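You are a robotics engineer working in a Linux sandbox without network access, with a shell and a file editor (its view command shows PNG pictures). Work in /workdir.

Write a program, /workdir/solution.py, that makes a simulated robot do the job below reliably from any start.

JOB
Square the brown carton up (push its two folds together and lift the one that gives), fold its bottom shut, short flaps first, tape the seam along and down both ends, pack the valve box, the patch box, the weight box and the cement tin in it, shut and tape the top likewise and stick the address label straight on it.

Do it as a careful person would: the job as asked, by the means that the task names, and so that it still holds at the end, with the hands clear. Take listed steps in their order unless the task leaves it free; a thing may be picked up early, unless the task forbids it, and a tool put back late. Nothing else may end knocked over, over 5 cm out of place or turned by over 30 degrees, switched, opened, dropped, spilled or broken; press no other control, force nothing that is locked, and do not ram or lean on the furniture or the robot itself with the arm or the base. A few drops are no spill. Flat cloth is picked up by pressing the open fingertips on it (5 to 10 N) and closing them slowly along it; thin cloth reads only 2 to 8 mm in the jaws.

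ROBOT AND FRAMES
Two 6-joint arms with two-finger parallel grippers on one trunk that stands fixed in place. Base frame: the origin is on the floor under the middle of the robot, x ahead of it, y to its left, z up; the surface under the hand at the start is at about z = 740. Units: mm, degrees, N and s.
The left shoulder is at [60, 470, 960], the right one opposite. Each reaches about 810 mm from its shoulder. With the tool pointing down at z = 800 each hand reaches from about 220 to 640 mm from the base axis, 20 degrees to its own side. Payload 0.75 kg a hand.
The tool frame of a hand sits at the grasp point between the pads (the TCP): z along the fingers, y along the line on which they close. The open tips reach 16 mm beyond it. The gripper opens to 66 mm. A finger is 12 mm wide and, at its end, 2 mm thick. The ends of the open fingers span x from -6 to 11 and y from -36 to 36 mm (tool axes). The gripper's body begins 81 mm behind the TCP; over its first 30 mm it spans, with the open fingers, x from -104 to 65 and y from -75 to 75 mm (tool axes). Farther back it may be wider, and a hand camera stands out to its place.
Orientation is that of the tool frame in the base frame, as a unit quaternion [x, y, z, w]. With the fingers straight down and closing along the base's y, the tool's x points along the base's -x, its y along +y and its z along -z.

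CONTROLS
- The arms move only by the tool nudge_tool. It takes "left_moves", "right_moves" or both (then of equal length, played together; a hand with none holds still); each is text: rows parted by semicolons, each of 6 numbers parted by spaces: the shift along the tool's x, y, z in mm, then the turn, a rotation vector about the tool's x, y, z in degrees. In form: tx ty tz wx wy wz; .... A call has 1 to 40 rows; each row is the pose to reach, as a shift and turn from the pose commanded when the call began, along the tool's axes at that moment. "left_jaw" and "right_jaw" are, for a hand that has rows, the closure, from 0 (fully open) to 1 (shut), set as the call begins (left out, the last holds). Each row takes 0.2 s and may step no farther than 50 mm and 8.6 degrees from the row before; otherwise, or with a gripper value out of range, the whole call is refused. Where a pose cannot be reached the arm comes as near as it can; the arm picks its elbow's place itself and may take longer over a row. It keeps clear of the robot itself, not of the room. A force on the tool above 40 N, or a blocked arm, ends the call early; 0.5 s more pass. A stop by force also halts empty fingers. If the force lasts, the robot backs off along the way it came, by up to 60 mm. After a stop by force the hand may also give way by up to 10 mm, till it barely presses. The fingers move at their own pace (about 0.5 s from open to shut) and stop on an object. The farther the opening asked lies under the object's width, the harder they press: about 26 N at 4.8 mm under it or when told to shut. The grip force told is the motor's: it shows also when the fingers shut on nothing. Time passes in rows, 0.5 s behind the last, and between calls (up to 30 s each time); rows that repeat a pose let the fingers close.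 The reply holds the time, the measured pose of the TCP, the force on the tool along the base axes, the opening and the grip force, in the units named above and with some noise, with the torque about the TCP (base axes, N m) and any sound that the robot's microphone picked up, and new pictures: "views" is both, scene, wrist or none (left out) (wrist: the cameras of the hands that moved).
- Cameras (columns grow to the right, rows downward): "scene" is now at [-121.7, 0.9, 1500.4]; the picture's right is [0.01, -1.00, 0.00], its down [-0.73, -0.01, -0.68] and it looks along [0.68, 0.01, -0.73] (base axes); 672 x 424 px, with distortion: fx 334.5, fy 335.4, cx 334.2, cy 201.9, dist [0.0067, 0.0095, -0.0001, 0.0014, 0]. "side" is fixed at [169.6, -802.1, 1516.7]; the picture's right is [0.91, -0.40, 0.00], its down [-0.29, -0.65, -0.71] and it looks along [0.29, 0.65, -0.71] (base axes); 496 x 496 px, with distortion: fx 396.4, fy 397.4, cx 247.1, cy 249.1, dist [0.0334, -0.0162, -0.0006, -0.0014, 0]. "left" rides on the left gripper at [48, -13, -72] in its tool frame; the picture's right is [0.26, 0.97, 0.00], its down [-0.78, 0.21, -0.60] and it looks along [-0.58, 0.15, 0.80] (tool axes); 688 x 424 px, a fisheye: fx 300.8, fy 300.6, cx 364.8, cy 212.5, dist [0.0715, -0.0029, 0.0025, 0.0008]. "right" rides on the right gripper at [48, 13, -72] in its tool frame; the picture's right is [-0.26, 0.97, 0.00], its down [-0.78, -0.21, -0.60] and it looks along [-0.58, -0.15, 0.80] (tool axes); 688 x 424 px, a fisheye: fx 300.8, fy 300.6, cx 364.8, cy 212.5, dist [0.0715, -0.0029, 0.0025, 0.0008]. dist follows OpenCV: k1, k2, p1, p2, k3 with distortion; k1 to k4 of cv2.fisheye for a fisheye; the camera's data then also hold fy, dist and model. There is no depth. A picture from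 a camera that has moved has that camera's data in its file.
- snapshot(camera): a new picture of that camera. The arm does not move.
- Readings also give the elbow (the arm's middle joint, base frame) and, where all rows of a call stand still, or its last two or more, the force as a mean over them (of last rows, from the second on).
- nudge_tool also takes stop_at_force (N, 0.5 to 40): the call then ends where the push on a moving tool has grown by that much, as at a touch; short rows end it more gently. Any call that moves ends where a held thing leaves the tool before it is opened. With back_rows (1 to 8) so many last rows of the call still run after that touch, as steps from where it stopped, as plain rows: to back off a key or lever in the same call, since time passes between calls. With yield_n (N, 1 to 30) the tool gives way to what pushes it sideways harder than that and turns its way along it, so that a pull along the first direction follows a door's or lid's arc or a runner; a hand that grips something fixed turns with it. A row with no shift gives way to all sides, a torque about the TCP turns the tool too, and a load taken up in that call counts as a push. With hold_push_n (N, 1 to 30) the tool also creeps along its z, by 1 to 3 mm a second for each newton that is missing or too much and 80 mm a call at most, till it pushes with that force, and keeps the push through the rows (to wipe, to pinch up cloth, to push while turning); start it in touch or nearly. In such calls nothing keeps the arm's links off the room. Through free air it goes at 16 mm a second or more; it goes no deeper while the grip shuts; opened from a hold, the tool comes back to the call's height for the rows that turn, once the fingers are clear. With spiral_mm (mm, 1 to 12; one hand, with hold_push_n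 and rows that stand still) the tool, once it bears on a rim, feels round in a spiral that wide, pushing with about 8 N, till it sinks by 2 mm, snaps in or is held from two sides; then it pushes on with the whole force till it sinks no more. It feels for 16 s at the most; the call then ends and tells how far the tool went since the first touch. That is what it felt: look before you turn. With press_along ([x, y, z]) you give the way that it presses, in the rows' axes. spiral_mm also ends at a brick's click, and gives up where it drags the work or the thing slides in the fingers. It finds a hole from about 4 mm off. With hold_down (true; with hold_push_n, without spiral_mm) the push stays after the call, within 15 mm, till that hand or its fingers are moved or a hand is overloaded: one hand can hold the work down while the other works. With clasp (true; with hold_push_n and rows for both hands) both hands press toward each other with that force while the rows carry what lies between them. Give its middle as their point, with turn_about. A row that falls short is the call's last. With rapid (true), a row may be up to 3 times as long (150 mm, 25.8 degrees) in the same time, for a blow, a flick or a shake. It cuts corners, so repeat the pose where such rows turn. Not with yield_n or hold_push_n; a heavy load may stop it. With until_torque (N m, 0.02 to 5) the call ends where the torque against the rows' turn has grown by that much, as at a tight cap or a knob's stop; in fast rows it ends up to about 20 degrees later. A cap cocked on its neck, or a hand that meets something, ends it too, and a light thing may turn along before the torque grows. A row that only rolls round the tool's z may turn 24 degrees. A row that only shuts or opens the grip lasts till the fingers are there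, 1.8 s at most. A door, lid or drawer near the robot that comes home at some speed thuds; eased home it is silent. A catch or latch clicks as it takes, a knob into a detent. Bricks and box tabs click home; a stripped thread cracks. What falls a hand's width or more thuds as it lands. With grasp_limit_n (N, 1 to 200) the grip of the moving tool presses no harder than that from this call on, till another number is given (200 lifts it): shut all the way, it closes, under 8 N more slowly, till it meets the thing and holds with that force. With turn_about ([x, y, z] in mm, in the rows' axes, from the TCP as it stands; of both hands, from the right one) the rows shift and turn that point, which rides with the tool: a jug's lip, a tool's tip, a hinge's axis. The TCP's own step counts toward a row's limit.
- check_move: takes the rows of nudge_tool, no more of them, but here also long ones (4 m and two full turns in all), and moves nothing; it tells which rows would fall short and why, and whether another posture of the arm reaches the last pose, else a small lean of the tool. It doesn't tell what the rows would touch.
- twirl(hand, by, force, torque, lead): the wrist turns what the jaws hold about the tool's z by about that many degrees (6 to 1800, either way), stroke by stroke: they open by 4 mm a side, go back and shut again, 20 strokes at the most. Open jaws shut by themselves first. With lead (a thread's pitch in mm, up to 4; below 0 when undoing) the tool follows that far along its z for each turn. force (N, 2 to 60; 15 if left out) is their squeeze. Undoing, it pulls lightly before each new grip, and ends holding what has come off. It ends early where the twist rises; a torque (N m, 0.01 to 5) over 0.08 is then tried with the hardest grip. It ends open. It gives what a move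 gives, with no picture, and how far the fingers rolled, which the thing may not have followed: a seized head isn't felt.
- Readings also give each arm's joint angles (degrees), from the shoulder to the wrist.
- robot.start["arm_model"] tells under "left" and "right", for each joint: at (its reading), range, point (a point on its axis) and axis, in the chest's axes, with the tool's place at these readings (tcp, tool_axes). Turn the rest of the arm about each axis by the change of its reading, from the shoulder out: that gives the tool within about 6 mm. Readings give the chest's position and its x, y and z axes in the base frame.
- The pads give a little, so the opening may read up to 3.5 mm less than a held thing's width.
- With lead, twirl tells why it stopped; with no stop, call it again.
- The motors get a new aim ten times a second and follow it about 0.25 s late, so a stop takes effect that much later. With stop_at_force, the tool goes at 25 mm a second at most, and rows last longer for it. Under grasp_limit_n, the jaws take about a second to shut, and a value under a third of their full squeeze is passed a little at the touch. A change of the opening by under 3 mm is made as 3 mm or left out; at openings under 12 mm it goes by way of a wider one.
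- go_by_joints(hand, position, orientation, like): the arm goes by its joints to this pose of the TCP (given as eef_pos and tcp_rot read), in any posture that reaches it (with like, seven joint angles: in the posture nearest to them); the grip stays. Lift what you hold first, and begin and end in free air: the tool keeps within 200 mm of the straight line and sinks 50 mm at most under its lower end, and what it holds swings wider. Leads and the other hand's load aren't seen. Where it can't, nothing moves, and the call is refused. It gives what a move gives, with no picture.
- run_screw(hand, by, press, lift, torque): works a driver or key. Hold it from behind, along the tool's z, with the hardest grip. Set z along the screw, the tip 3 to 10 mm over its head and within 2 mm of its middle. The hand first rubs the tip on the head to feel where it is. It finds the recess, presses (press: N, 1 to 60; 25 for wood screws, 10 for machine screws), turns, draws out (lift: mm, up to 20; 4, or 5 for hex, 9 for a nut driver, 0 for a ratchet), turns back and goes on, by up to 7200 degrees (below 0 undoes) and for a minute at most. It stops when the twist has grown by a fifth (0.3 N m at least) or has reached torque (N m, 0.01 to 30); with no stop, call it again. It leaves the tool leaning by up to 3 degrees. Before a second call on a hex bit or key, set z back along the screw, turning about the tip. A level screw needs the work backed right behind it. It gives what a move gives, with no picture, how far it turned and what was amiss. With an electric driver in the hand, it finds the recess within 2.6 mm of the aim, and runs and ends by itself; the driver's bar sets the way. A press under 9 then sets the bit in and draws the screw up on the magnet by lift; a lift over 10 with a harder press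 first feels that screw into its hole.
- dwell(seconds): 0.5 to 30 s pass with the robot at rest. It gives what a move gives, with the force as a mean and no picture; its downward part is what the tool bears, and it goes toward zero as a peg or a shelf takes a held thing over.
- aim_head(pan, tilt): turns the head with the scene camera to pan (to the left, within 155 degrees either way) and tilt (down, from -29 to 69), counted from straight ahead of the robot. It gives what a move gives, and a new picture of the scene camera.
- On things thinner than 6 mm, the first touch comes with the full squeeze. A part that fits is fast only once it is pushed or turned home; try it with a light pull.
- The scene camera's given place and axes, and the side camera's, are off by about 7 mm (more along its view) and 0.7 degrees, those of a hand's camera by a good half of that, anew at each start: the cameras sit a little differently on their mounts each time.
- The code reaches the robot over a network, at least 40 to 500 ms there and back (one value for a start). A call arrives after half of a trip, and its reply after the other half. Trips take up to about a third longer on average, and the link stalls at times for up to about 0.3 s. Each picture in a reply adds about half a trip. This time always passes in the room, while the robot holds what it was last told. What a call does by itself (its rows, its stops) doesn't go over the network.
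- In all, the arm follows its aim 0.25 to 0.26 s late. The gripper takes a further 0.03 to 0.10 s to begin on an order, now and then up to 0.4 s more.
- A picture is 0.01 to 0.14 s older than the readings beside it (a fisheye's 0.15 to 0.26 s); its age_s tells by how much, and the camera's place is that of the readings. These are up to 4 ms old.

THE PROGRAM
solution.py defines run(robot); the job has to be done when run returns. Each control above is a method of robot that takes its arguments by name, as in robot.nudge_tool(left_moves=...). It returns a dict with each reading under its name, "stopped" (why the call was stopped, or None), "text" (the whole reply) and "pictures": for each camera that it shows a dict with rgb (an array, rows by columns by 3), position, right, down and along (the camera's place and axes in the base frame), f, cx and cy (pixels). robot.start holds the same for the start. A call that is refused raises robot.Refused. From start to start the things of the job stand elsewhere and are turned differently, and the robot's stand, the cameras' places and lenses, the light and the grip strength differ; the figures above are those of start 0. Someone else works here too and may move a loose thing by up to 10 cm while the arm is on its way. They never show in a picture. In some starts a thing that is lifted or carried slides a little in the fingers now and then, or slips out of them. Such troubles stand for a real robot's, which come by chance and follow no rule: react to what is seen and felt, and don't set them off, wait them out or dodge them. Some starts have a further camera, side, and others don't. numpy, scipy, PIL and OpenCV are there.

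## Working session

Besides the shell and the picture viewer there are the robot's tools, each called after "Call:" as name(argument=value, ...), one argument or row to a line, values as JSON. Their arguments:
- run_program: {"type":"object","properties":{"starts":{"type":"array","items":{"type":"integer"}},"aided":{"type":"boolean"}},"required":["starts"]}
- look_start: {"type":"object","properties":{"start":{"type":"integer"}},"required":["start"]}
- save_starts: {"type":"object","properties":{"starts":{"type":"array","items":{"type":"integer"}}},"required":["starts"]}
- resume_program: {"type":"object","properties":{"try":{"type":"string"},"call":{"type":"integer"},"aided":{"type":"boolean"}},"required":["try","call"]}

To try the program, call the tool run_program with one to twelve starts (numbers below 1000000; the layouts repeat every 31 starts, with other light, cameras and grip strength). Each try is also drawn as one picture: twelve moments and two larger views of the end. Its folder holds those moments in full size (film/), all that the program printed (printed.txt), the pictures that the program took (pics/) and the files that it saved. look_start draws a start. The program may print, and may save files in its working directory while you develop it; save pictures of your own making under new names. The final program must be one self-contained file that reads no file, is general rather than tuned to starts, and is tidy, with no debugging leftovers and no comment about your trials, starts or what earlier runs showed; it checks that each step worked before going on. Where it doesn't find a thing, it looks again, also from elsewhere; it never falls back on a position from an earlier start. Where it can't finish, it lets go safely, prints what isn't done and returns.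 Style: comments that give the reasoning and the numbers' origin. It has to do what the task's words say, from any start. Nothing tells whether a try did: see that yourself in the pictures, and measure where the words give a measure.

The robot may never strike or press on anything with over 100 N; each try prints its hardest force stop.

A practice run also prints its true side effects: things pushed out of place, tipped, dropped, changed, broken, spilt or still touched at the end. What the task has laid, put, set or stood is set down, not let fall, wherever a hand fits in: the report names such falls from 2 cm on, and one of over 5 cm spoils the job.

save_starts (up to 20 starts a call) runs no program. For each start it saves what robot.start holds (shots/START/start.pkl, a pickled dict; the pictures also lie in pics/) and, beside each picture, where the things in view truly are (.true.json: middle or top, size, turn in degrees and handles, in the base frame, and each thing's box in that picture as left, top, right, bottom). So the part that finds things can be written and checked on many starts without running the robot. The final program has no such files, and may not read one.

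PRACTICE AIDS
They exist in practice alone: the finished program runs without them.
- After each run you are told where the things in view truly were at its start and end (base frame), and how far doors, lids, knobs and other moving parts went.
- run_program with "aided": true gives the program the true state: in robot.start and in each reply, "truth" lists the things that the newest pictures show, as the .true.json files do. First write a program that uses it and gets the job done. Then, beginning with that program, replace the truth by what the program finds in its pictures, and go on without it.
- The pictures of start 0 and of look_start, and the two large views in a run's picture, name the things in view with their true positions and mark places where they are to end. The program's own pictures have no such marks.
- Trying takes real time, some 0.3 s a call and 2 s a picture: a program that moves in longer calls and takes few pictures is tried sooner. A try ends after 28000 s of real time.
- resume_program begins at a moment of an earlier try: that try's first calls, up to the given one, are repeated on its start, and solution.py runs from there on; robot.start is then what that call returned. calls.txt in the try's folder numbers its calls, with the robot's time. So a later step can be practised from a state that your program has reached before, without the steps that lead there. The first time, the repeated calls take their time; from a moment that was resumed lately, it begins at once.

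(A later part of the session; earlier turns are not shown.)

```bash
cd /workdir; cat src/g_job.py
```

```text
# ---------------------------------------------------------------- the job

FIXED = ("stand", "back", "spares", "feeder", "gun")
# Angles of the four upper flaps: standing, shut, and as they spring back while they are folded one after the other.
UPRIGHT, SHUT = (0, 0, 0, 0), (90, 90, 90, 90)
HALF_FOLDED = ((65, 65, 0, 0), (75, 75, 40, 0), (75, 75, 40, 40))
# Where the roller presses on the end walls: the tape goes about 55 mm down, as on the picture board.
TAPE_HEIGHTS = (-9, -28, -44)
# Where the hands' cameras search for what the head's doesn't find.
LEFT_SPOTS = grid((330, 470, 600), (150, -100))
RIGHT_SPOTS = grid((440, 300, 580), (-680, -420))


def on_bench(point):
    return 200 < point[0] < 690 and -620 < point[1] < 700


class Job:
    def __init__(self, robot):
        self.bot = Mover(robot)
        self.goods, self.carried = {}, None
        self.gun = self.gun_home = self.hold = self.label = self.twist = self.flat = self.top = None
        self.squaring_spot = self.taping_spot = self.packing_spot = self.sweep = None
        self.again, self.opened, self.shut, self.skew = 0, False, False, 0.0

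    @property
    def room(self):
        return self.bot.room

    def steps(self):
        def shutting(side):
            return [(f"fold the {side}'s short flaps", self.fold_short), (f"fold the {side}'s long flaps", self.fold_long),
                    (f"tape the {side}", self.lay_tape), (f"put the gun back and check the {side}'s tape", self.finish_taping)]

        return ([("calibrate", self.bot.survey), ("find the things", self.look_round), ("make room", self.make_room),
                 ("square the carton up", self.square_up), ("stand it up", self.stand_up)]
                + shutting("bottom") + [("turn the carton over", self.turn_over)]
                + [(f"pack the {name}", functools.partial(self.pack, name)) for name in SIZES]
                + [("slide the carton back", self.slide_back)] + shutting("top")
                + [("stick the label on", self.stick_label), ("check the label", self.check_label)])

    def attempt(self, step, count=4):
        """Each step begins from how things are, so after trouble it can be done again."""
        for k in range(count):
            self.again = k
            try:
                if self.again:
                    self.recover()
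                return step()
            except Trouble as trouble:
                print("again:", trouble, [(f.name, f.lineno) for f in traceback.extract_tb(trouble.__traceback__)][1:4])  # dev
                if k == count - 1:
                    raise

    def recover(self):
        """Takes the hands out of touch, and sets a carried good down again or finds where it fell."""
        self.bot.back_off(R)
        if not self.holding_shut():
            self.bot.back_off(L)
        if self.carried and self.bot.arm[L].load is not None:
            self.set_down(self.carried[0])
        self.carried = None
        for name in [name for name in self.goods if name not in self.room.solids]:
            self.see_good(name)

    def let_go(self):
        """Leaves everything lying and the hands clear, as far as that can still be done."""
        for step in (self.recover, self.put_gun_back, lambda: self.bot.back_off(L), lambda: self.bot.clear_off(L, R)):
            with contextlib.suppress(Trouble):
                step()

    # ------------------------------------------------------------ looking

    def note_good(self, good):
        self.goods[good.name] = good
        self.room.solids[good.name] = [good_solid(good)]
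        t = Spy.T.get(good.name)  # dev
        log(good.name, good.size, good.frame[:2, 3], round(yaw_of(good.frame)), t and ("err", good.frame[:2, 3] - t["centre"][:2], round(wrap(yaw_of(good.frame) - t["yaw"], 180)), t["tilt"]))  # dev

    def see_good(self, name):
        """Finds a good on the bench, or else in the open carton, and then strikes it off."""
        packing = self.top is not None and self.top[2, 3] < TABLE + ON_BOTTOM + 1 and self.top[2, 2] > 0.9
        for view in self.bot.views(L, [self.top[:2, 3], *LEFT_SPOTS] if packing else LEFT_SPOTS):
            for miss, good in find_good(view, name, on_bench):
                if packing and np.all(np.abs(at(inv(self.top), good.frame[:3, 3])[:2]) < (HALF_SHORT, HALF_LONG)):
                    log(name, "in carton", good.size, at(inv(self.top), good.frame[:3, 3]), "%.1f" % miss)  # dev
                    del self.goods[name]
                    return self.room.solids.pop(name, None)
                if miss < 4.5:
                    return self.note_good(good)
        raise Trouble(f"the {name} isn't seen")

    def note_gun(self, frame):
        self.gun = frame
        self.room.solids["gun"] = gun_solids(frame)
        log("gun", frame[:3, 3], round(yaw_of(frame)), frame[2, 2])  # dev

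    def see_flat(self, view, guess, reach, turn):
        x, support = locate(view, flat_model, [guess], reach, turn, (8, 8, 3))
        log("flat", x, "%.2f" % support, carton_words())  # dev
        if support < 0.4:
            raise Trouble("the flat carton isn't seen")
        self.flat = level(*x)
        self.room.solids["carton"] = [Solid(self.flat, (-FLAT_HALF, -FLAT_LONG, 0), (FLAT_HALF, 0, 14))]

    def look_round(self):
        bot = self.bot
        log(bot.errors)  # dev
        if self.again:
            bot.call("aim_head", pan=-8 + 6 * (-1) ** self.again, tilt=46 + 3 * self.again)
        bot.clear_off(L, R)
        view = bot.see()
        self.see_flat(view, (450, -20, 0), (140, 180), 36)
        self.see_label()
        for name in SIZES:
            self.see_good(name)
        if not self.see_gun():
            raise Trouble("the tape gun isn't seen")
        self.room.map_bench(view, [at(good.frame, good.corners) for good in self.goods.values()]
                            + [at(self.flat, block((-FLAT_HALF - 8, FLAT_HALF + 8), (-FLAT_LONG - 8, 8), (0, 12))),
                               at(self.label, block((-58, 90), (-62, 62), (-75, 0))),
                               at(self.gun, np.vstack([ring(-105, 59, 56, (-29, 29)), HANDLE, block((-180, 12), (-12, 32), (-29, 26))]))])

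    # ------------------------------------------------------------ planning

    def margin(self, paths, names=FIXED):
        """How well the hands can follow their poses: mm of room, or twice the degrees of joint slack if that is less."""
        return min(min(self.room.clearance(hand_balls(hand, chain(path, 40, 20)), only=names), 2 * ease(hand, path))
                   for hand, path in paths.items())

    def squaring_margin(self, flat, names=FIXED):
        margin = self.room.clearance(flat_balls(flat), only=names)
        margin = margin if margin < 0 else min(margin, self.margin(squaring_paths(flat), names))
        lying = lying_frame((*lying_spot(flat)[:2, 3], yaw_of(flat), 0))
        return margin if margin < 0 else min(margin, self.margin({R: standing_path(lying, self.taping_spot)}, names))

    def next_drag(self, flat, names=FIXED):
        """(point, shift, frames) of the drag that brings the flat carton nearest to its spot and touches least."""
        goal, options = flat_balls(self.squaring_spot)[:, :3], []
        for spot in grid((0, -90, 90), (-40, -110, -185, -240, -330), [0]):
            point = at(flat, spot)
            way = at(self.squaring_spot, spot) - point
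            for aside_by in (0, 20, -20) if point[0] > self.room.front + 20 else ():
                shift = way * min(1, 70 / (norm(way) + 1)) + aside_by * Y
                frames = dragged(flat, point, shift)
                balls = [flat_balls(frame) for frame in frames[1:]]
                if norm(shift) > 8:
                    squeeze = max(0, 10 - self.room.clearance(np.vstack(balls), only=names))
                    options.append((np.linalg.norm(balls[-1][:, :3] - goal, axis=1).mean() + 2 * squeeze, point, shift, frames))
        for _, point, shift, frames in sorted(options, key=lambda o: o[0]):
            if self.margin({R: [on_flat(point, 60), on_flat(point, 0), on_flat(point + shift, 0)]}) > 6:
                return point, shift, frames
        raise Trouble("the flat carton is out of reach")

    def plan(self):
        """Chooses where the carton is squared up, and notes all the room that the work will take."""
        front = self.room.front
        self.taping_spot = level(max(378, front + 95), -182, 40, TABLE + ON_FLAPS)
        self.packing_spot = level(max(345, front + 80), -55, 18, TABLE + ON_BOTTOM)
        spots = grid(np.arange(max(365, front + 70), 450, 15), np.arange(-96, 110, 12), (0, 10, -10))
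        best = 0
        for spot in sorted(spots, key=lambda s: norm((s - (385, -60, 5)) * (1, 0.6, 3))):
            margin = self.squaring_margin(level(*spot))
            if margin > best:
                best, self.squaring_spot = margin, level(*spot)
            if best > 14:
                break
        if best < 4:
            raise Trouble("no room to square the carton up")
        frames = [self.flat]
        for _ in range(6):
            if gap(frames[-1], self.squaring_spot)[0] > 10 or gap(frames[-1], self.squaring_spot)[1] > 3:
                frames += self.next_drag(frames[-1])[2]
        balls = [flat_balls(frame) for frame in frames]
        balls += [hand_balls(hand, chain(path, 20, 10)) for hand, path in squaring_paths(self.squaring_spot).items()]
        balls += [carton_balls(blend(self.taping_spot, shifted(self.packing_spot, 84 * Z), s), ON_FLAPS, 0) for s in (0, 0.5, 1)]
        balls += [hand_balls(L, [turning(*step, 18)[L] for step in turning_steps(self.packing_spot)], 0)]
        balls = np.vstack(balls)
        self.sweep = balls[balls[:, 2] - balls[:, 3] < TABLE + 70]
        log("plan", self.squaring_spot[:2, 3], round(yaw_of(self.squaring_spot)), "margin %.0f" % best, "front", front, self.room.left, np.array(gap(frames[-1], self.squaring_spot)), "touch %.0f" % self.room.clearance(np.vstack([flat_balls(f) for f in frames]), only=FIXED), len(frames))  # dev

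    # ------------------------------------------------------------ the goods

    def in_the_way(self, good):
        return good_solid(good).clearance(self.sweep) < 12

    def awkward(self, good):
        """Whether the good is easier to take now than it will be when it is to be packed."""
        holds = self.holds(good)
        return holds and not self.packing(good, self.packing_spot, min(8, holds[0][0] - 3))

    def holds(self, good, top=None, gone=()):
        """The grasps that there are room and reach for: (score, slant, grasp, wrist's bend), best first.
        The open carton stands at top, and the goods named in gone are packed."""
        found = []
        for slant, grasp in grasps(good):
            path = taking(good.frame @ grasp)
            balls = hand_balls(L, path[:3] + [backed(path[2], 20)], good.opening)
            room = self.room.clearance(balls, skip=(good.name, "carton", *gone))
            room = room if top is None else min(room, carton_solid(top, FLAP).clearance(balls))
            # The balls are some mm fatter than the fingers.
            if room > -4:
                found += [(min(room, 10) + min(slack, 15) / 3, slant, grasp, np.sign(q[4])) for slack, q in ways(L, path) if slack > 2]
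        return sorted(found, key=lambda f: -f[0])

    def packing(self, good, top, least=-4):
        """A grasp, the wrist's bend and the way into the carton, or None. The good should come down nearly level."""
        wanted = SLOTS[good.name][2]
        holds = self.holds(good, top, list(SIZES)[:list(SIZES).index(good.name)])
        for score, slant, grasp, bend in sorted(holds, key=lambda h: abs(h[1] - wanted) / 2 - h[0]):
            if abs(slant - wanted) < 20 and score > least:
                return grasp, bend, packing_path(top, good, grasp)
        return None

    def parking(self, good, top=None):
        """A grasp, the wrist's bend and the nearest place out of the way from where the good can be packed, or None."""
        here, room, holds = good.frame, self.room, self.holds(good, top)
        yaws = (yaw_of(here),) if good.round else (-40, 0, 45, 90, 140, 180, -135, -90)
        spots = grid(np.arange(room.front + 35, 620, 15), np.arange(60, room.left - 30, 15), yaws)
        others = [name for name in self.goods if name != good.name] + ["stand"]
        for spot in sorted(spots, key=lambda s: norm(s[:2] - here[:2, 3]) + 0.3 * abs(wrap(s[2] - yaw_of(here)))) if holds else ():
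            there = good.moved(level(*spot))
            balls = placed(there.frame, good_balls(good))
            if (balls[:, 0].min() < room.front + 12 or balls[:, 1].max() > room.left - 15 or room.clearance(balls, only=FIXED) < 14
                    or room.clearance(balls, only=others) < 28 or good_solid(there).clearance(self.sweep) < 22
                    or not self.packing(there, self.packing_spot, 12)):
                continue
            again = [hold for hold in self.holds(there) if hold[0] > 9]
            for _, _, grasp, bend in holds:
                if any(np.allclose(grasp, hold[2]) and bend == hold[3] for hold in again):
                    return grasp, bend, there
        return None

    def take(self, name, choose):
        """Grasps a good. choose(good) gives (grasp, wrist's bend, where it is to go); that last is returned.

        The hand's camera looks last, as the good may have been moved while the arm was on its way."""
        bot, arm = self.bot, self.bot.arm[L]
        for look in range(4):
            before = self.goods[name]
            choice = choose(before)
            if choice is None:
                raise Trouble(f"no way to take the {name}")
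            grasp, bend, goal = choice
            bot.travel(L, taking(before.frame @ grasp), bend)
            bot.grip({L: before.opening}, 2)
            found = find_good(bot.see(L), name, lambda p: norm(p[:2] - before.frame[:2, 3]) < 130)
            if found and found[0][0] < 3.5:
                good = found[0][1]
                turn = 0 if good.round else wrap(yaw_of(good.frame) - yaw_of(before.frame), 180)
                self.note_good(good.moved(level(*good.frame[:2, 3], yaw_of(before.frame) + turn)))
                if good.size == before.size and gap(good.frame, before.frame)[0] < 15 and abs(turn) < 12:
                    break
            elif look < 3:
                self.see_good(name)
        else:
            # The fingers may hide a good from their own camera; the head's fit is then good enough for the jaws.
            if self.goods[name] is not before:
                raise Trouble(f"the {name} isn't seen clearly")
        good = self.goods[name]
        path = taking(good.frame @ grasp)
        bot.move({L: path[1]})
        bot.settle(L)
        bot.move({L: path[2]}, mm=12)
        bot.settle(L)
        rep("at good", [L])  # dev
        del self.room.solids[name]
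        # Enough for the heaviest good, and gentle on the boxes.
        bot.grip({L: 0}, 7, grasp_limit_n=15)
< truncated lines 272-295 >
...here)

    def make_room(self):
        if self.again and self.sweep is None:
            self.look_round()
        self.plan()
        unmoved = list(self.goods.values())
        while True:
            waiting = sorted(filter(self.in_the_way, unmoved), key=lambda good: -good.frame[1, 3])
            # A good that is hemmed in is freed by moving its nearest neighbour.
            near = sorted(unmoved, key=lambda good: gap(good.frame, waiting[0].frame)[0]) if waiting else []
            good = next((good for good in waiting + list(filter(self.awkward, unmoved)) + near if self.parking(good)), None)
            if good is None:
                break
            self.set_down(self.take(good.name, self.parking))
            unmoved.remove(good)
        if waiting:
            raise Trouble(f"the {waiting[0].name} can't be moved out of the way")

    # ------------------------------------------------------------ squaring up

    def slide_flat(self):
        """Presses on the flat carton and drags it to the chosen spot: the pads hold it better than the bench does."""
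        bot, around = self.bot, FIXED + tuple(SIZES)
        bot.clear_off(L)
        for drags in range(12):
            bot.clear_off(R)
            self.see_flat(bot.see(), (*self.flat[:2, 3], yaw_of(self.flat)), (110, 110), 24)
            far, turn = gap(self.flat, self.squaring_spot)
            log("margin", self.squaring_margin(self.flat, around), far, turn)  # dev
            if far < 25 + 5 * drags and turn < 6 + drags and self.squaring_margin(self.flat, around) > 8 - drags:
                return
            point, shift, frames = self.next_drag(self.flat, around)
            bot.travel(R, [on_flat(point, 60), on_flat(point, -7), on_flat(point + shift, -7)])
            bot.move({R: on_flat(point, 2)}, mm=12, jaws={R: 0})
            # 6 mm of give in the arm presses with about 14 N, and then the hand trails by 4 mm.
            bot.press({R: -3 * Z}, {R: 5})
            bot.shift({R: shift + 4 * unit(shift)}, mm=12, rest=1)
            bot.shift({R: 70 * Z}, mm=20)
            self.flat = frames[-1]
        raise Trouble("the flat carton won't slide")

    def pry_open(self):
        """Pushes the folds together and carries the right one up, till the walls stand. Returns the flat carton's frame."""
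        bot, left, right = self.bot, self.bot.arm[L], self.bot.arm[R]
        paths = squaring_paths(self.flat)
        for hand in (L, R):
            bot.travel(hand, paths[hand])
        bot.move({hand: shifted(paths[hand][1], 18 * Z) for hand in (L, R)}, jaws={L: OPEN, R: OPEN})
        bot.settle(L, R)
        # Both hands feel for the bench. The left stays pressed on it, as a stop. The right fold is 4 mm above it.
        bot.shift({L: -18 * Z, R: -18 * Z}, mm=6)
        bot.press({L: -2.5 * Z, R: -2 * Z}, {L: 5.5, R: 3})
        rep("touch")  # dev
        if max(at(arm.pose, TIP * Z)[2] for arm in (left, right)) > TABLE + 11:
            raise Trouble("a hand has come down on the flat carton")
        height = right.pose[2, 3] + 4
        bot.move({R: pose((*right.aim[:2, 3], height), right.aim[:3, :3])})
        bot.settle(R)
        # With less than about 24 N the carton tips up without opening.
        push = self.flat[:3, 1]
        for _ in range(16):
            bot.shift({R: 5 * push + np.clip(height - right.pose[2, 3], -2, 2) * Z}, mm=3)
            if right.lag(push) > 19 or right.force @ push < -28:
                break
        else:
            raise Trouble("the flat carton gives no hold")
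        log("push", "lag %.1f" % right.lag(push), "z %.1f" % (right.pose[2, 3] - height), right.force, left.force)  # dev
        bot.shift({R: 45 * Z + 3 * push}, mm=5)
        kt("lifted"); rep("", [R])  # dev
        flat = self.flat @ pose((0, at(inv(self.flat) @ left.pose, TIP * Z)[1], 0))
        bot.move({R: [raising(flat, angle) for angle in (22, 30, 40, 48)]}, mm=6, deg=3)
        kt("48"); rep("", [R])  # dev
        # The left hand leans back, out of the rising wall's way.
        bot.move({L: at_left_fold(flat, -3, 2, 50), R: raising(flat, 56)}, mm=5, deg=3)
        bot.send({R: [raising(flat, angle) for angle in range(58, 87, 2)]})
        kt("86"); rep("", [R])  # dev
        bot.move({L: [shifted(left.aim, 40 * Z), shearing(flat @ pose(-120 * Y), 90)[L]]}, mm=10, deg=3)
        return flat

    def bend(self, base, start, end):
        """Bends the walls from the angle start to end, and holds them while the creases set."""
        bot, home, back = self.bot, lying_spot(self.flat), end < 90
        path = [shearing(blend(base, home, s), start + s * (end - start), 0, back) for s in np.linspace(0, 1, 20)]
        bot.move({hand: [step[hand] for step in path] for hand in (L, R)}, mm=10)
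        kt("bent %d" % end); rep()  # dev
        bot.call("dwell", seconds=15)
        path = [shearing(home, angle, out, back) for angle, out in ((end, 0), ((end + 90) / 2, 3), (90, 10), (90, 40))]
        bot.move({hand: [step[hand] for step in path] + [shifted(path[-1][hand], 50 * Z)] for hand in (L, R)}, mm=10)

    def fit_lying(self, view, skews):
        home = lying_spot(self.flat)
        guesses = [(*at(home, (0, HALF_SHORT * sin(skew), 0))[:2], yaw_of(home), skew) for skew in skews]
        return locate(view, lying_model, guesses, *(((90, 90), 30) if self.again else ((36, 60), 9)), (8, 8, 3, 8))

    def see_lying(self, skews):
        """Returns the frame under the lying carton, and by how much its walls lean."""
        self.bot.clear_off(L, R)
        x, support = self.fit_lying(self.bot.see(), skews)
        log("lying", x, "%.2f" % support, carton_words())  # dev
        if support < 0.4:
            raise Trouble("the opened carton isn't seen")
        self.top = lying_frame(x)
        wide = 125 + abs(HALF_SHORT * sin(x[3]))
        self.room.solids["carton"] = [Solid(level(*x[:3]), (-140, -wide, 0), (140, wide, 180))]
        return level(*x[:3]) @ pose(-HALF_SHORT * sin(x[3]) * Y), x[3]

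    def square_up(self):
        """The creases keep about 0.7 of a bend that is held, more or less by the card; so bend, look and bend again."""
        bot, end = self.bot, 126
        if not self.opened:
            self.slide_flat()
            self.flat, self.opened = self.pry_open(), True
            self.room.solids["carton"] = [Solid(lying_spot(self.flat), (-150, -150, 0), (150, 150, 180))]
            self.bend(self.flat @ pose(-120 * Y), 90, end)
        for _ in range(5):
            base, skew = self.see_lying((-30, -15, 0, 15))
            # Friction in the creases holds the walls anywhere within some degrees; that is put right once it stands.
            if -5 < skew < 10:
                return
            end = min(140, max(end, 110) - 0.8 * skew) if skew < 0 else 75
            path = [shearing(base, 90 + skew, out, skew > 0) for out in (40, 0)]
            for hand in (L, R):
                bot.travel(hand, [shifted(path[0][hand], 50 * Z), path[0][hand], shearing(lying_spot(self.flat), end, 0, skew > 0)[hand]])
            bot.move({hand: [step[hand] for step in path] for hand in (L, R)}, mm=15, jaws={L: OPEN, R: OPEN})
            self.bend(base, 90 + skew, end)
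        raise Trouble("the carton won't stay square")

    def stands(self):
        self.bot.clear_off(L, R)
        view = self.bot.see()
        standing, lying = self.fit_standing(view, self.taping_spot, [UPRIGHT], 2)[1], self.fit_lying(view, [0])[1]
        log("stands %.2f lies %.2f" % (standing, lying))  # dev
        return standing > lying

    def stand_up(self):
        if not (self.again and self.stands()):
            if self.again:
                self.square_up()
            self.tip_up()
            if not self.stands():
                raise Trouble("the carton has fallen back")
        self.top = self.taping_spot
        self.see_flaps(UPRIGHT, doubt=1)

    def tip_up(self):
        bot = self.bot
        path = standing_path(self.top, self.taping_spot)
        bot.grip({R: 44}, 1)
        bot.travel(R, path)
        bot.settle(R)
        bot.move({R: path[1]}, mm=15)
        bot.grip({R: 0})
        rep("pinched", [R])  # dev
        bot.move({R: path[2:-1]}, mm=12, deg=4, rest=2)
        kt("up"); rep("", [R])  # dev
        bot.grip({R: 30})
        bot.move({R: path[-1]}, mm=15)
        self.note_standing(self.taping_spot, FLAP)

    def note_standing(self, top, above):
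        self.top = top
        self.room.solids["carton"] = [carton_solid(top, above)]

    def fit_standing(self, view, top, guesses, doubt):
        """guesses: for the upper flaps. The greater the doubt (0 to 2), the farther round top the carton is sought."""
        reach, turn = ((18, 6), (42, 15), (108, 30))[doubt]
        # Once it is taped, it stays square.
        skews = ((0,), (0, -12), (0, -15, -30))[doubt * (self.gun_home is None)]
        guesses = [(*top[:2, 3], yaw_of(top), skew, *flaps) for flaps in guesses for skew in skews]
        return locate(view, standing_model(top[2, 3] - TABLE), guesses, (reach, reach), turn, (8, 8, 3, 3, 8, 8, 8, 8))

    def see_standing(self, *guesses, doubt=None):
        """Finds the standing carton again. Returns the angles of its upper flaps."""
        view = self.bot.see()
        x, support = self.fit_standing(view, self.top, guesses, 2 * bool(self.again) if doubt is None else doubt)
        log("standing", x, "%.2f" % support, carton_words())  # dev
        if support < 0.4 and doubt != 2:
            return self.see_standing(*guesses, doubt=2)
        if support < 0.4:
            raise Trouble("the carton isn't seen standing")
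        top = level(*x[:3], self.top[2, 3])
        self.skew, self.shut = x[3], looks_shut(view, top)
        flaps = vec(*SHUT) if self.shut else x[4:]
        self.note_standing(top, FLAP * cos(np.abs(flaps).min()))
        return flaps

    def see_flaps(self, *guesses, doubt=None):
        """As see_standing, with the hands clear. A carton that is off its place for folding and taping is put there;
        both arms reach across it, so there is little play to either side."""
        self.bot.clear_off(L, R)
        flaps = self.see_standing(*guesses or (UPRIGHT, *HALF_FOLDED, SHUT), doubt=doubt)
        if np.any(gap(self.top, self.taping_spot) > vec(30, 10)) or abs(self.top[1, 3] - self.taping_spot[1, 3]) > 17:
            self.slide_to(self.taping_spot, flaps)
        return flaps

    # ------------------------------------------------------------ folding

    def fold_short(self):
        """Both short flaps at once, so that the pushes cancel; far past level and held there, as they spring back."""
        bot = self.bot
        if self.again:
            self.see_flaps()
        if self.top[2, 3] > TABLE + ON_BOTTOM + 1:
            self.true_up()
        arcs = {hand: [pushing_short(self.top, hand, angle) for angle in range(0, 121, 10)] for hand in (L, R)}
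        for hand in (L, R):
            bot.travel(hand, [pushing_short(self.top, hand, 0, 40)] + arcs[hand])
        bot.grip({L: OPEN, R: OPEN}, 1)
        bot.settle(L, R)
        bot.move(arcs, mm=8)
        kt("short"); rep()  # dev
        bot.call("dwell", seconds=10)
        bot.move({hand: [pushing_short(self.top, hand, angle, off) for angle, off in ((100, 4), (80, 6), (50, 15), (20, 50))]
                  for hand in (L, R)}, mm=15)
        bot.clear_off(L, R)
        if self.see_standing(HALF_FOLDED[0])[:2].min() < 45:
            raise Trouble("the short flaps don't stay folded")

    def fold_long(self, begun=False):
        """The short flaps have to be level, or the long ones jam on them: the right fingers wedge them down.
        That is no longer needed once the far flap leans over them."""
        far = 0
        if begun or self.again:
            self.bot.back_off(L)
            flaps = self.see_flaps()
            far = flaps[2] * (flaps[2] > 15)
            if not far and flaps[:2].min() < 45:
                self.fold_short()
        bot, top, right = self.bot, self.top, self.bot.arm[R]
        bot.travel(R, [wedging(top, 120), wedging(top, -33), straddling(top, 0, 60), straddling(top, 90, 60), straddling(top, 90, -45)])
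        bot.travel(L, [pinching(top, far, -45)] + [pinching(top, angle) for angle in (far, 55, 80)])
        bot.grip({L: OPEN, R: OPEN}, 1)
        if not far:
            bot.move({R: wedging(top, 45)})
            bot.settle(L, R)
            bot.move({R: wedging(top, -16)}, mm=6)
            # A little give in the jaws keeps the flaps' edges from snapping past level.
            bot.grip({R: right.width - 2.5}, 2)
            bot.move({R: wedging(top, -33)}, mm=4)
            kt("wedged"); rep("", [R])  # dev
        bot.move({L: pinching(top, far)}, mm=15)
        bot.grip({L: 0}, grasp_limit_n=200)
        rep("pinch", [L])  # dev
        bot.move({L: [pinching(top, angle) for angle in np.linspace(far, 55, 12)]})
        kt("55"); rep()  # dev
        bot.grip({R: 10})
        bot.move({R: wedging(top, 110)}, mm=15)
        bot.move({L: [pinching(top, angle) for angle in range(60, 81, 5)]})
        kt("80"); rep("", [L])  # dev
        # The near flap is pushed close to the left hand, which keeps the carton from sliding and turning.
        beside = straddling(top, 0, 60, 28)
        bot.move({R: [shifted(beside, 56 * Z), beside]}, mm=20, deg=8, jaws={R: OPEN})
        bot.move({R: [straddling(top, angle, 60) for angle in range(0, 81, 10)]}, mm=6)
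        kt("near"); rep()  # dev
        bot.call("dwell", seconds=5)
        bot.move({R: [straddling(top, 60, 60, 3), straddling(top, 40, 60, 14), straddling(top, 30, 60, 24), straddling(top, 30, -45, 24)]}, mm=15)
        kt("over"); rep("", [R])  # dev
        bot.move({R: [straddling(top, angle, -45) for angle in (40, 50, 60, 68)]}, mm=6)
        bot.move({L: pinching(top, 66)}, deg=4)
        bot.grip({L: 22})
        kt("hand over"); rep()  # dev
        bot.move({L: [pinching(top, 66, -18), shifted(pinching(top, 66, -30), 50 * Z)]}, mm=12)
        bot.move({R: [straddling(top, 80, -45), straddling(top, 90, -45), straddling(top, 90, -45, -10)]}, mm=5, rest=2)
        kt("shut"); rep("", [R])  # dev
        self.note_standing(top, 2)
        self.hold_shut()
        kt("held"); rep()  # dev
        bot.shift({R: 70 * Z}, mm=12)
        if not self.holding_shut():
            raise Trouble("the long flaps don't lie flat")

    def hold_shut(self):
        bot = self.bot
        bot.grip({L: OPEN}, 1)
        bot.travel(L, [holding_seam(self.top, 50), holding_seam(self.top, -55)])
        bot.settle(L)
        bot.move({L: holding_seam(self.top, -30)}, mm=8, rest=2)

    def holding_shut(self):
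        """Whether the left fingertips are on the seam, no higher than flaps that lie flat would let them be."""
        if self.top is None:
            return False
        x, y, z = at(inv(self.top) @ self.bot.arm[L].pose, TIP * Z)
        log("seam hold", vec(x, y, z))  # dev
        return abs(x) < 20 and abs(y - 20) < 30 and -12 < z < 14
```

```bash
cd /workdir; sed -n 268,298p src/g_job.py; cat src/h_job.py
```

```text
        rep("at good", [L])  # dev
        del self.room.solids[name]
        # Enough for the heaviest good, and gentle on the boxes.
        bot.grip({L: 0}, 7, grasp_limit_n=15)
        rep("gripped", [L])  # dev
        if not good.size[1] - 12 < arm.width < good.opening - 3:
            raise Trouble(f"the {name} isn't in the jaws")
        arm.carry(placed(inv(grasp), good_balls(good)))
        self.carried = good, grasp, bend
        bot.move({L: path[3]}, mm=16)
        return goal

    def release(self):
        self.bot.arm[L].load = None
        self.bot.grip({L: self.carried[0].opening})
        self.carried = None

    def set_down(self, there):
        bot, (_, grasp, bend) = self.bot, self.carried
        tool = there.frame @ grasp
        bot.travel(L, [shifted(tool, 80 * Z), tool], bend)
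        bot.move({L: shifted(tool, 15 * Z)}, mm=16)
        bot.settle(L)
        bot.move({L: shifted(tool, -3 * Z)}, mm=6)
        rep("put", [L])  # dev
        self.release()
        bot.move({L: taking(tool)[1::-1]}, mm=20)
        self.note_good(there)

    def make_room(self):
        if self.again and self.sweep is None:

    # ------------------------------------------------------------ taping

    def see_gun(self, *views):
        """Looks for the gun lying as it should: in the given pictures, and then in the head's and the right hand's."""
        gun = next((gun for gun in map(find_gun, itertools.chain(views, self.bot.views(R, RIGHT_SPOTS[:2]))) if gun is not None), None)
        if gun is not None:
            self.note_gun(gun)
        return gun is not None

    def fetching_way(self, gun):
        """Straight to its place if there are reach and room for that, and else part of the way."""
        def margin(path):
            return min(ease(R, path), self.room.clearance(hand_balls(R, path, 50), skip=("gun",)))

        self.note_gun(gun)
        hands = list(itertools.product((0, 20, -20), (1, -1)))
        whole = max((fetching(gun, self.gun_home, along, *hand, extra) for along in (-270, -252, -234) for hand in hands for extra in (0, 360)),
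                    key=lambda path: min(8, margin(path)))
        return whole if margin(whole) > 2 else max((pulling(gun, self.gun_home, *hand) for hand in hands), key=margin)

    def fetch_gun(self):
        """Makes sure that the gun lies where it belongs; it may have slipped out of the hand."""
        bot = self.bot
        for _ in range(4):
            if self.see_gun() and np.all(gap(self.gun, self.gun_home) < vec(35, 15)):
                return
            self.room.solids.pop("gun", None)
            gun = next((gun for gun in map(find_fallen_gun, bot.views(R, RIGHT_SPOTS)) if gun is not None), None)
            if gun is None:
                break
            bot.travel(R, self.fetching_way(gun))
            bot.grip({R: 50}, 3)
            closer = find_fallen_gun(bot.see(R))
            path = self.fetching_way(gun if closer is None else closer)
            bot.travel(R, path)
            bot.settle(R)
            bot.move({R: path[1]}, mm=12)
            del self.room.solids["gun"]
            bot.grip({R: 0}, 7, grasp_limit_n=200)
            rep("tail", [R])  # dev
            if abs(bot.arm[R].width - 22) < 5:
                bot.move({R: path[2:]}, mm=12, deg=5)
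            bot.grip({R: 50})
            bot.move({R: backed(bot.arm[R].aim, 90)}, mm=20)
        raise Trouble("the tape gun can't be put in its place")

    def see_held_gun(self):
        """The gun shifts in the jaws under load, so its place in them is taken anew before each stretch."""
        bot, arm = self.bot, self.bot.arm[R]
        bot.grip({R: 0}, 1)
        view, model, fits = bot.see(R), held_gun_model(arm.pose), []
        for along in (-196, -208, -184):
            guesses = grid((37, 43, 49, 55), [0], [along], (-20, -14, -8, -2), range(-8, 13, 4))
            fits += [fit_edges([view], model, guess, (4, 0.7, 5, 5, 5), (24, 12, 6, 3)) for guess in guesses]
            x, support = max(fits, key=lambda f: f[1])
            log("held", x, "%.2f" % support, "w", arm.width, "roller", (inv(self.top) @ arm.pose @ inv(on_handle(*x)))[:3, 3])  # dev
            if support > 0.72:
                break
        if support < 0.58:
            raise Trouble("the tape gun isn't seen in the hand")
        self.hold = x
        arm.carry(placed(inv(on_handle(*x)), GUN_BALLS))

    def take_gun(self):
        bot, arm = self.bot, self.bot.arm[R]
        if "gun" not in self.room.solids:
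            self.fetch_gun()
        for _ in range(3):
            before = self.gun
            bot.travel(R, gun_path(before), 1)
            bot.grip({R: OPEN}, 2)
            if not self.see_gun(bot.see(R)):
                del self.room.solids["gun"]
                raise Trouble("the tape gun isn't seen")
            if gap(before, self.gun)[0] < 30:
                break
        self.gun_home = self.gun
        path = gun_path(self.gun)
        bot.travel(R, path[1:], 1)
        bot.settle(R)
        bot.move({R: path[2]}, mm=12)
        bot.settle(R)
        # A light grip lets the gun swing to its stop as it is lifted; only then is it gripped hard.
        bot.grip({R: 0}, 7, grasp_limit_n=14)
        if abs(arm.width - 22) > 5:
            raise Trouble("the tape gun's handle isn't in the jaws")
        del self.room.solids["gun"]
        self.hold = vec(48, 0, -194, -9)
        arm.carry(placed(inv(on_handle(*self.hold)), GUN_BALLS))
        bot.move({R: path[3]}, mm=12, rest=2)
        bot.grip({R: 0}, grasp_limit_n=200)
        self.see_held_gun()

    def put_gun_back(self):
        bot, arm = self.bot, self.bot.arm[R]
        if arm.load is not None:
            with contextlib.suppress(Trouble):
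                self.see_held_gun()
            path = laying_down(self.gun_home, self.hold)
            bot.travel(R, [shifted(path[0], 50 * Z)] + path, 1)
            bot.settle(R)
            for tool in path:
                bot.move({R: tool}, mm=8)
                if arm.lag(-Z) > 8:
                    break
            rep("laid", [R])  # dev
            arm.load = None
            bot.grip({R: OPEN})
            bot.move({R: backed(arm.aim, 90)}, mm=20)
        if self.gun_home is not None:
            self.fetch_gun()

    def roller(self):
        """Where the roller has got to on the carton."""
        return (inv(self.top) @ self.bot.arm[R].pose @ inv(on_handle(*self.hold)))[:3, 3]

    def roll(self, *stations, mm=8):
        """Takes the roller through stations (as for rolling). Tells whether tape was heard coming off."""
        bot, arm = self.bot, self.bot.arm[R]
        bot.heard.clear()
        bot.move({R: [rolling(self.top, *s) @ on_handle(*self.hold) for s in stations]}, mm=mm, deg=4)
        log(vec(*stations[-1]), "lag", self.top[:3, :3].T @ (arm.pose - arm.aim)[:3, 3], "at", self.roller(), arm.width, *self.bot.heard)  # dev
        # As the handle twists in the jaws it pries them open, by 3 mm at some 15 degrees.
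        if arm.width > arm.load_width + 3:
            raise Trouble("the tape gun has caught on something")
        return "rip" in bot.heard

    def grip_gives(self):
        return self.bot.arm[R].width > self.bot.arm[R].load_width + 0.5

    def overpressed(self, way):
        """The tape takes from 3 to 5 N on; at about twice that the carton slides. At the near end the joints'
        friction makes for 2 mm more of lag."""
        return self.bot.arm[R].lag(self.top[:3, :3] @ way) > 9 + 2 * (way[1] < 0) or self.grip_gives()

    def hover(self, *stations):
        self.roll(*stations, mm=16)
        self.bot.settle(R)
        self.see_held_gun()

    def at_far_end(self, along, height):
        """The station there. The more squarely the gun points at a wall, the harder it can press before it twists in
        the jaws; but low on the upright carton its roll would come down on the bench."""
        return -along, height, np.interp(self.top[2, 3] + height - TABLE, (66, 84), (150, 153))

    def at_near_end(self, along, height):
        """Here the hand would come down on the robot's stand, and the arm is nearly stretched. The bank lifts the
        hand and keeps the handle's tail against the palm. Bank and swing may add up to 14 degrees; at 20 no tape takes."""
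        for tilts in ((pitch, *tilt) for pitch in range(5, 20) for tilt in ((11, 8), (7, 12))):
            tools = [rolling(self.top, y, height, *tilts) @ on_handle(*self.hold) for y in (148, 125)]
            if ease(R, tools, 1) > 3 and all(ik(R, tool, self.bot.arm[R].q)[2] > BENT + 6 and self.bot.over_stand(R, tool) for tool in tools):
                break
        return along, height, *tilts

    def tape_wall(self, end, station, heights):
        """The tape takes in stretches of 20 mm. In each the roller presses harder step by step till that is heard,
        and the left hand pushes back against it; it stops if the carton slides. The gun's weight makes the arm sag."""
        along, sag, wall = 140, 6, 131
        self.hover(station(148, heights[0] + sag))
        self.bot.shift({L: 8 * end * self.top[:3, 1]})
        for height in heights:
            if self.grip_gives():
                along = 140
                self.hover(station(148, height + sag))
            for _ in range(9):
                if self.roll(station(along, height + sag), mm=4):
                    wall = abs(self.roller()[1])
                    break
                if self.overpressed(-end * Y) or abs(self.roller()[1]) < wall - 5:
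                    along += 2.5
                    break
                along, sag = along - 2.5, sag + np.clip(height - self.roller()[2], -2, 2)

    def tape_along(self, height, stops):
        for along in stops:
            self.roll((along, height, 90))
            # It rolls freely with under 3 mm of lag.
            if self.bot.arm[R].lag(self.top[:3, 1]) > 8:
                raise Trouble("the roller is caught")

    def see_far_end(self):
        """The right hand's picture of the shut carton, and the carton's frame in it. That is within 2 mm of where this
        hand will find it, while the head's may be 8 mm off."""
        top = self.top
        view = self.bot.look_from(R, [at(top, (aside_by, -250, 190)) for aside_by in (0, -50, -100, -150)], at(top, -100 * Y))
        if view is None:
            raise Trouble("the carton's far end is out of reach")
        x, support = max((fit_edges([view], shut_model(top), guess, (6, 6, 2, 3), (16, 8, 4, 2))
                          for guess in grid([0], (-8, 0, 8), [0], [2])), key=lambda f: f[1])
        log("far end", x, "%.2f" % support)  # dev
        return view, top @ level(*x) if support > 0.2 else top

    def hold_for_taping(self):
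        if self.holding_shut():
            self.see_standing(SHUT, doubt=0)
        if not self.holding_shut():
            self.bot.back_off(L)
            self.see_flaps(SHUT, HALF_FOLDED[2])
            if self.shut:
                self.hold_shut()
            else:
                self.fold_long(begun=True)
        self.bot.move({L: holding_seam(self.top, -55)}, mm=8)

    def lay_tape(self):
        bot = self.bot
        if self.again:
            self.put_gun_back()
        bot.clear_off(R)
        self.hold_for_taping()
        top = self.top = at_level(self.see_far_end()[1], self.top[2, 3] - TABLE)
        self.take_gun()
        route = [(-200, 20, 135), (-150, -38, 153), (-113, 35, 90), (110, 0, 90), (148, -6, 19, 7, 12), (160, 110, 70)]
        bot.travel(R, [rolling(top, *s) @ on_handle(*self.hold) for s in route], 1)
        self.see_held_gun()
        self.tape_wall(-1, self.at_far_end, TAPE_HEIGHTS[::-1])
        self.hover((-150, 5, 150), (-140, 38, 115), (-113, 35, 90))
        for height in range(14, -10, -2):
            if self.roll((-113, height, 90), mm=4) or self.overpressed(-Z):
                break
        height -= 4
        self.tape_along(height, (-113, -95, -35))
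        # The roller holds the flaps while the left hand changes over.
        bot.shift({L: 110 * Z}, mm=15)
        bot.grip({L: 0}, 1)
        bot.travel(L, [holding_aside(top, 50), holding_aside(top, -40)])
        bot.move({L: holding_aside(top, -40)}, mm=8)
        self.tape_along(height, (35, 110))
        self.roll((120, 30, 85), (146, 20, 55), mm=12)
        self.tape_wall(1, self.at_near_end, TAPE_HEIGHTS)
        kt("taped")  # dev
        # Drawn away from the carton, the tape parts at the blade.
        self.roll((146, -24, 22), (158, 0, 50), (160, 110, 70), mm=12)
        bot.shift({L: 100 * Z}, mm=15)
        bot.clear_off(L)

    def tape_is_whole(self):
        """The head sees the top and the near end; the right hand looks at the far end, and at the top once more."""
        bot = self.bot
        bot.clear_off(L, R)
        self.see_standing(SHUT, HALF_FOLDED[2])
        if not self.shut:
            return False
        spots = np.vstack([grid([0], np.linspace(-110, 110, 12), [2]), grid([0], (125, -125), (-12, -31))])
        marks = np.array([tape_marks(view, top, spots) for view, top in ((bot.see(), self.top), self.see_far_end())])
        log("tape", (100 * marks).round())  # dev
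        return marks.max(0)[:12].min() > 0.04 and marks.max(0)[12:].min() > 0.2

    def finish_taping(self):
        """A gap in the tape gets a second strip over it."""
        for strips in range(3):
            self.put_gun_back()
            if self.tape_is_whole():
                return
            print("tape has a gap")  # dev
            if strips < 2:
                self.lay_tape()
        raise Trouble("the tape has a gap")

    # ------------------------------------------------------------ moving the carton

    def clasp(self, hands, steps, jaws):
        """Takes the carton between the hands and through some steps. hands(*step, mm off the walls) gives their poses."""
        bot, way = self.bot, steps[0][0][:3, 1]

        def poses(some, out):
            return {hand: [hands(*step, out)[hand] for step in some] for hand in (L, R)}

        bot.grip(jaws, 1)
        for hand, beside in poses(steps, 18).items():
            bot.travel(hand, [shifted(beside[0], 70 * Z)] + beside + poses(steps[-1:], -10)[hand])
        bot.move(poses(steps[:1], 18), mm=20)
        bot.settle(L, R)
        # 13 mm of give between the two arms clasps with about 10 N. With the joints' friction on top of it,
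        # much more would read as a force stop; so the clasp is also eased for the last step.
        for out in range(-3, -22, -2):
            bot.move(poses(steps[:1], out), mm=6, rest=1)
            give = sum(arm.lag(MIRROR[hand] * way) for hand, arm in bot.arm.items())
            log("give", out, round(give, 1), *[arm.force for arm in bot.arm.values()])  # dev
            if give > 8:
                break
        else:
            raise Trouble("the carton isn't between the hands")
        out -= (13 - give) / 2
        held = poses(steps[:-1], out)
        bot.move({hand: held[hand] + poses(steps[-1:], out + 1.5)[hand] for hand in (L, R)}, mm=10, deg=5, rest=1)
        kt("carried"); rep()  # dev
        bot.move(poses(steps[-1:], 18), mm=5)
        bot.shift({L: 70 * Z, R: 70 * Z}, mm=12)

    def true_up(self):
        """The standing carton may have sheared, and its flaps would then jam. It is held for 5 s some way past square."""
        for k in range(5):
            if abs(self.skew) < 5 + k / 2:
                return
            past = np.clip(-(0.3 + 0.2 * k) * self.skew, -15, 15)
            axis = at_level(self.top, ON_FLAPS - 24)
            self.clasp(truing, [(axis, twist, askew_for_reach(axis)) for twist in [self.skew] + [past] * 25 + [0]], {L: OPEN, R: 0})
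            self.see_flaps()
        raise Trouble("the carton won't stand square")

    def slide_to(self, spot, flaps):
        """Slides the standing carton over the bench."""
        height = self.top[2, 3] - TABLE
        goal = at_level(spot, height)
        for slides in range(5):
            self.bot.clear_off(L, R)
            self.see_standing(flaps, doubt=1)
            far, turn = gap(self.top, goal)
            if far < 14 + 5 * slides and turn < 4 + slides:
                return
            route = [self.top, goal]
            # The tips can't hold the full carton sideways; so it is first turned the way that it is to go.
            if far > 50:
                way = (goal - self.top)[:3, 3]
                heading = np.clip(wrap(math.degrees(math.atan2(-way[0], way[1])), 180), 8, 40)
                route[1:1] = [level(*frame[:2, 3], heading, frame[2, 3]) for frame in route]
            # Hands that come askew turn the carton as they clasp it.
            route = [axis @ askew_for_reach(axis) for axis in (at_level(frame, height - 24) for frame in route)]
            self.clasp(shoving, [(axis,) for axis in chain(route, 40, 10)], {L: 0, R: OPEN})
            self.note_standing(goal, FLAP * cos(flaps[0]))
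        raise Trouble("the carton won't slide to its place")

    def see_roll(self):
        """By how many degrees the taped carton is still to be turned over."""
        self.bot.clear_off(L, R)
        view, down, up = self.bot.see(), at_level(self.top, ON_FLAPS), at_level(self.top, ON_BOTTOM)
        fits = {180: self.fit_standing(view, down, [SHUT], 2), 0: self.fit_standing(view, up, [UPRIGHT], 2),
                90: locate(view, half_turned_model, [(*up[:2, 3], yaw_of(up))], (108, 108), 30, (8, 8, 3))}
        # Both ways up have much the same outline, so the light on the upper end has a say.
        even = looks_shut(view, level(*fits[0][0][:3], down[2, 3]))
        log("turned", even, {k: (f[0][:3], round(f[1], 2)) for k, f in fits.items()})  # dev
        roll = max(fits, key=lambda roll: fits[roll][1] - 0.08 * (roll == (0 if even else 180)))
        self.note_standing(level(*fits[roll][0][:3], (down if roll else up)[2, 3]) @ pose(24 * X * (roll == 90)), FLAP * (roll == 0))
        return roll

    def turn_over(self):
        roll = self.see_roll() if self.again else 180
        if roll == 180:
            self.slide_to(self.packing_spot, SHUT)
        if roll:
            # With the tips far apart, only one of them would bear if the hand is a degree askew.
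            self.clasp(turning, turning_steps(self.top, roll), {L: 0, R: 26})
            if self.see_roll():
                raise Trouble("the carton hasn't turned over")

    # ------------------------------------------------------------ packing

    def pack(self, name):
        bot = self.bot
        if name not in self.goods:
            return
        self.slide_to(self.packing_spot, UPRIGHT)
        # A good that has slipped or been moved may first need a better place, and the carton out of the way for that.
        if not self.packing(self.goods[name], self.top):
            if not self.parking(self.goods[name], self.top):
                self.slide_back()
            self.set_down(self.take(name, lambda good: self.parking(good, self.top)))
            self.slide_to(self.packing_spot, UPRIGHT)
        path = self.take(name, lambda good: self.packing(good, self.top))
        bot.travel(L, path)
        bot.settle(L)
        # The hand has 15 mm to spare between the long flaps. If it lands on the edge of one, it tries to either side.
        for inward in (0, 9, -9):
            above, tool = (shifted(p, -inward * np.sign(SLOTS[name][0]) * self.top[:3, 0]) for p in path[1:])
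            bot.move({L: [above, shifted(tool, 25 * Z)]}, mm=14)
            log("lowered", inward, "lag %.1f" % bot.arm[L].lag(-Z), bot.arm[L].force)  # dev
            if bot.arm[L].lag(-Z) < 8:
                break
        else:
            raise Trouble("the hand doesn't fit between the flaps")
        bot.settle(L)
        bot.move({L: shifted(tool, -2 * Z)}, mm=6, rest=1)
        rep("put", [L])  # dev
        self.release()
        bot.move({L: [above, path[0]]}, mm=16)
        self.see_good(name)
        if name in self.goods:
            raise Trouble(f"the {name} isn't in the carton")

    def slide_back(self):
        """The flaps are lower now, so the hand that folds them needs more room from the robot's own stand."""
        self.taping_spot = at_level(shifted(self.taping_spot, max(0, 400 - self.taping_spot[0, 3]) * X), ON_BOTTOM)
        self.slide_to(self.taping_spot, UPRIGHT)

    # ------------------------------------------------------------ the label

    def see_label(self):
        label = find_label(self.bot.see(), FEEDER_TOP, LABEL_WHITE, 0, lambda p: p[0] > 400 and on_bench(p))
        if label is None:
            raise Trouble("the label isn't seen on its feeder")
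        log("label", label[:2, 3], round(yaw_of(label), 1))  # dev
        self.label, self.room.solids["feeder"] = label, feeder_solids(label)

    def take_label(self):
        """The fingers come askew by the twist; without it, the wrist would be straight over the carton."""
        bot = self.bot

        def margin(choice):
            path = peeling(self.label, *choice)
            return min(self.room.clearance(hand_balls(L, path[:3], 26), skip=("feeder",)), ease(L, path), ease(L, sticking(self.top, choice[1])))

        for _ in range(3):
            bot.clear_off(L)
            self.see_label()
            choice = max(itertools.product((20, 30), (-38, -30, -22, 0, 15, 22)), key=margin)
            bot.travel(L, peeling(self.label, *choice))
            bot.grip({L: 26}, 3)
            x, support = fit_edges([bot.see(L)], label_model(FEEDER_TOP), (*self.label[:2, 3], yaw_of(self.label)), (4, 4, 2), (14, 8, 4))
            log("label way", choice, round(margin(choice)), x, "%.2f" % support)  # dev
            if support > 0.3:
                break
        path = peeling(level(*x, FEEDER_TOP) if support > 0.3 else self.label, *choice)
        for tool in path[1:3]:
            bot.move({L: tool}, mm=10)
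            bot.settle(L)
        bot.grip({L: 0}, 6, grasp_limit_n=200)
        bot.move({L: path[3:]}, mm=6)
        bot.arm[L].carry(points_as_balls([(0, 0, 60)], 10))
        self.twist = choice[1]

    def see_held_label(self):
        """The label's turn and shift in the left fingers, as the right hand's camera sees it hanging."""
        bot, top = self.bot, self.top
        bot.grip({R: OPEN}, 1)
        bot.travel(L, sticking(top, self.twist))
        for along, height in ((125, 85), (140, 70), (110, 100)):
            bot.travel(R, [dabbing(top, along, height), dabbing(top, 45, 0), dabbing(top, -50, 0)])
            bot.settle(L, R)
            bot.grip({L: 0}, 1)
            view, pinch = bot.see(R), bot.arm[L].pose @ inv(on_label(0, self.twist)) @ pose((15 - LABEL_HALF[0]) * X)
            x, support = max((fit_edges([view], held_label_model(pinch), guess, (6, 6, 8, 6), (24, 12, 6, 3))
                              for guess in grid((-6, 6), [0], (-12, 0, 12), (10, 17))), key=lambda f: f[1])
            log("held label", x, "%.2f" % support)  # dev
            if support > 0.45:
                return x[2], x[1]
        # If it is still on its feeder, the fingers have missed it.
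        bot.clear_off(R, L)
        self.see_label()
        bot.arm[L].load = None
        raise Trouble("the label isn't in the fingers")

    def stick_label(self):
        bot = self.bot
        if self.label is None:
            return
        if bot.arm[L].load is None:
            bot.clear_off(L, R)
            self.see_standing(SHUT)
            self.take_label()
        top = self.top
        turn, across = self.see_held_label()
        path = sticking(top, self.twist - turn, -across)
        bot.grip({R: 46}, 1)
        bot.move({L: path[0]})
        bot.settle(L)
        self.label = bot.arm[L].load = None
        bot.move({L: path[1:]}, mm=5)
        # The right hand presses the label down, and holds it while the left finger is drawn off the glue.
        # It dabs with about 10 N, as a wipe would drag the carton along.
        dabs = [[dabbing(top, along, height) for height in (12, -6, -6, 12)] for along in range(50, -51, -10)]
        bot.move({R: sum(dabs[:5], []) + dabs[5][:3]}, mm=9)
        bot.move({L: shifted(path[-1], 5 * Z)}, jaws={L: 14}, rest=3)
        bot.move({L: [shifted(path[-1], top[:3, :3] @ d) for d in ((0, 35, 7), (0, 65, 90))]}, mm=8)
        bot.move({R: dabs[5][3:] + sum(dabs[6:], []) + [dabbing(top, -50, 70)]}, mm=9)

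    def check_label(self):
        bot = self.bot
        bot.clear_off(L, R)
        self.see_standing(SHUT)
        place = label_place(self.top)
        label = find_label(bot.see(), place[2, 3], LABEL_SHEET, yaw_of(place), lambda p: norm((p - place[:3, 3])[:2]) < 60)
        if label is None:
            raise Trouble("the label isn't seen on the carton")
        log("stuck", (inv(place) @ label)[:2, 3], wrap(yaw_of(label) - yaw_of(place), 180), Spy.T.get("address label"))  # dev
        if abs(wrap(yaw_of(label) - yaw_of(place), 180)) > 8:
            raise Trouble("the label is askew")


def run(robot):
    job = Job(robot)
    steps = job.steps()
    for k, (_, step) in enumerate(steps):
        try:
            job.attempt(step)
        except Trouble as trouble:
            job.let_go()
            print(f"Stopped, as {trouble}. Not done: {'; '.join(words for words, _ in steps[k:])}.")
            return
    print("Done: the carton is packed, taped and labelled.")
```

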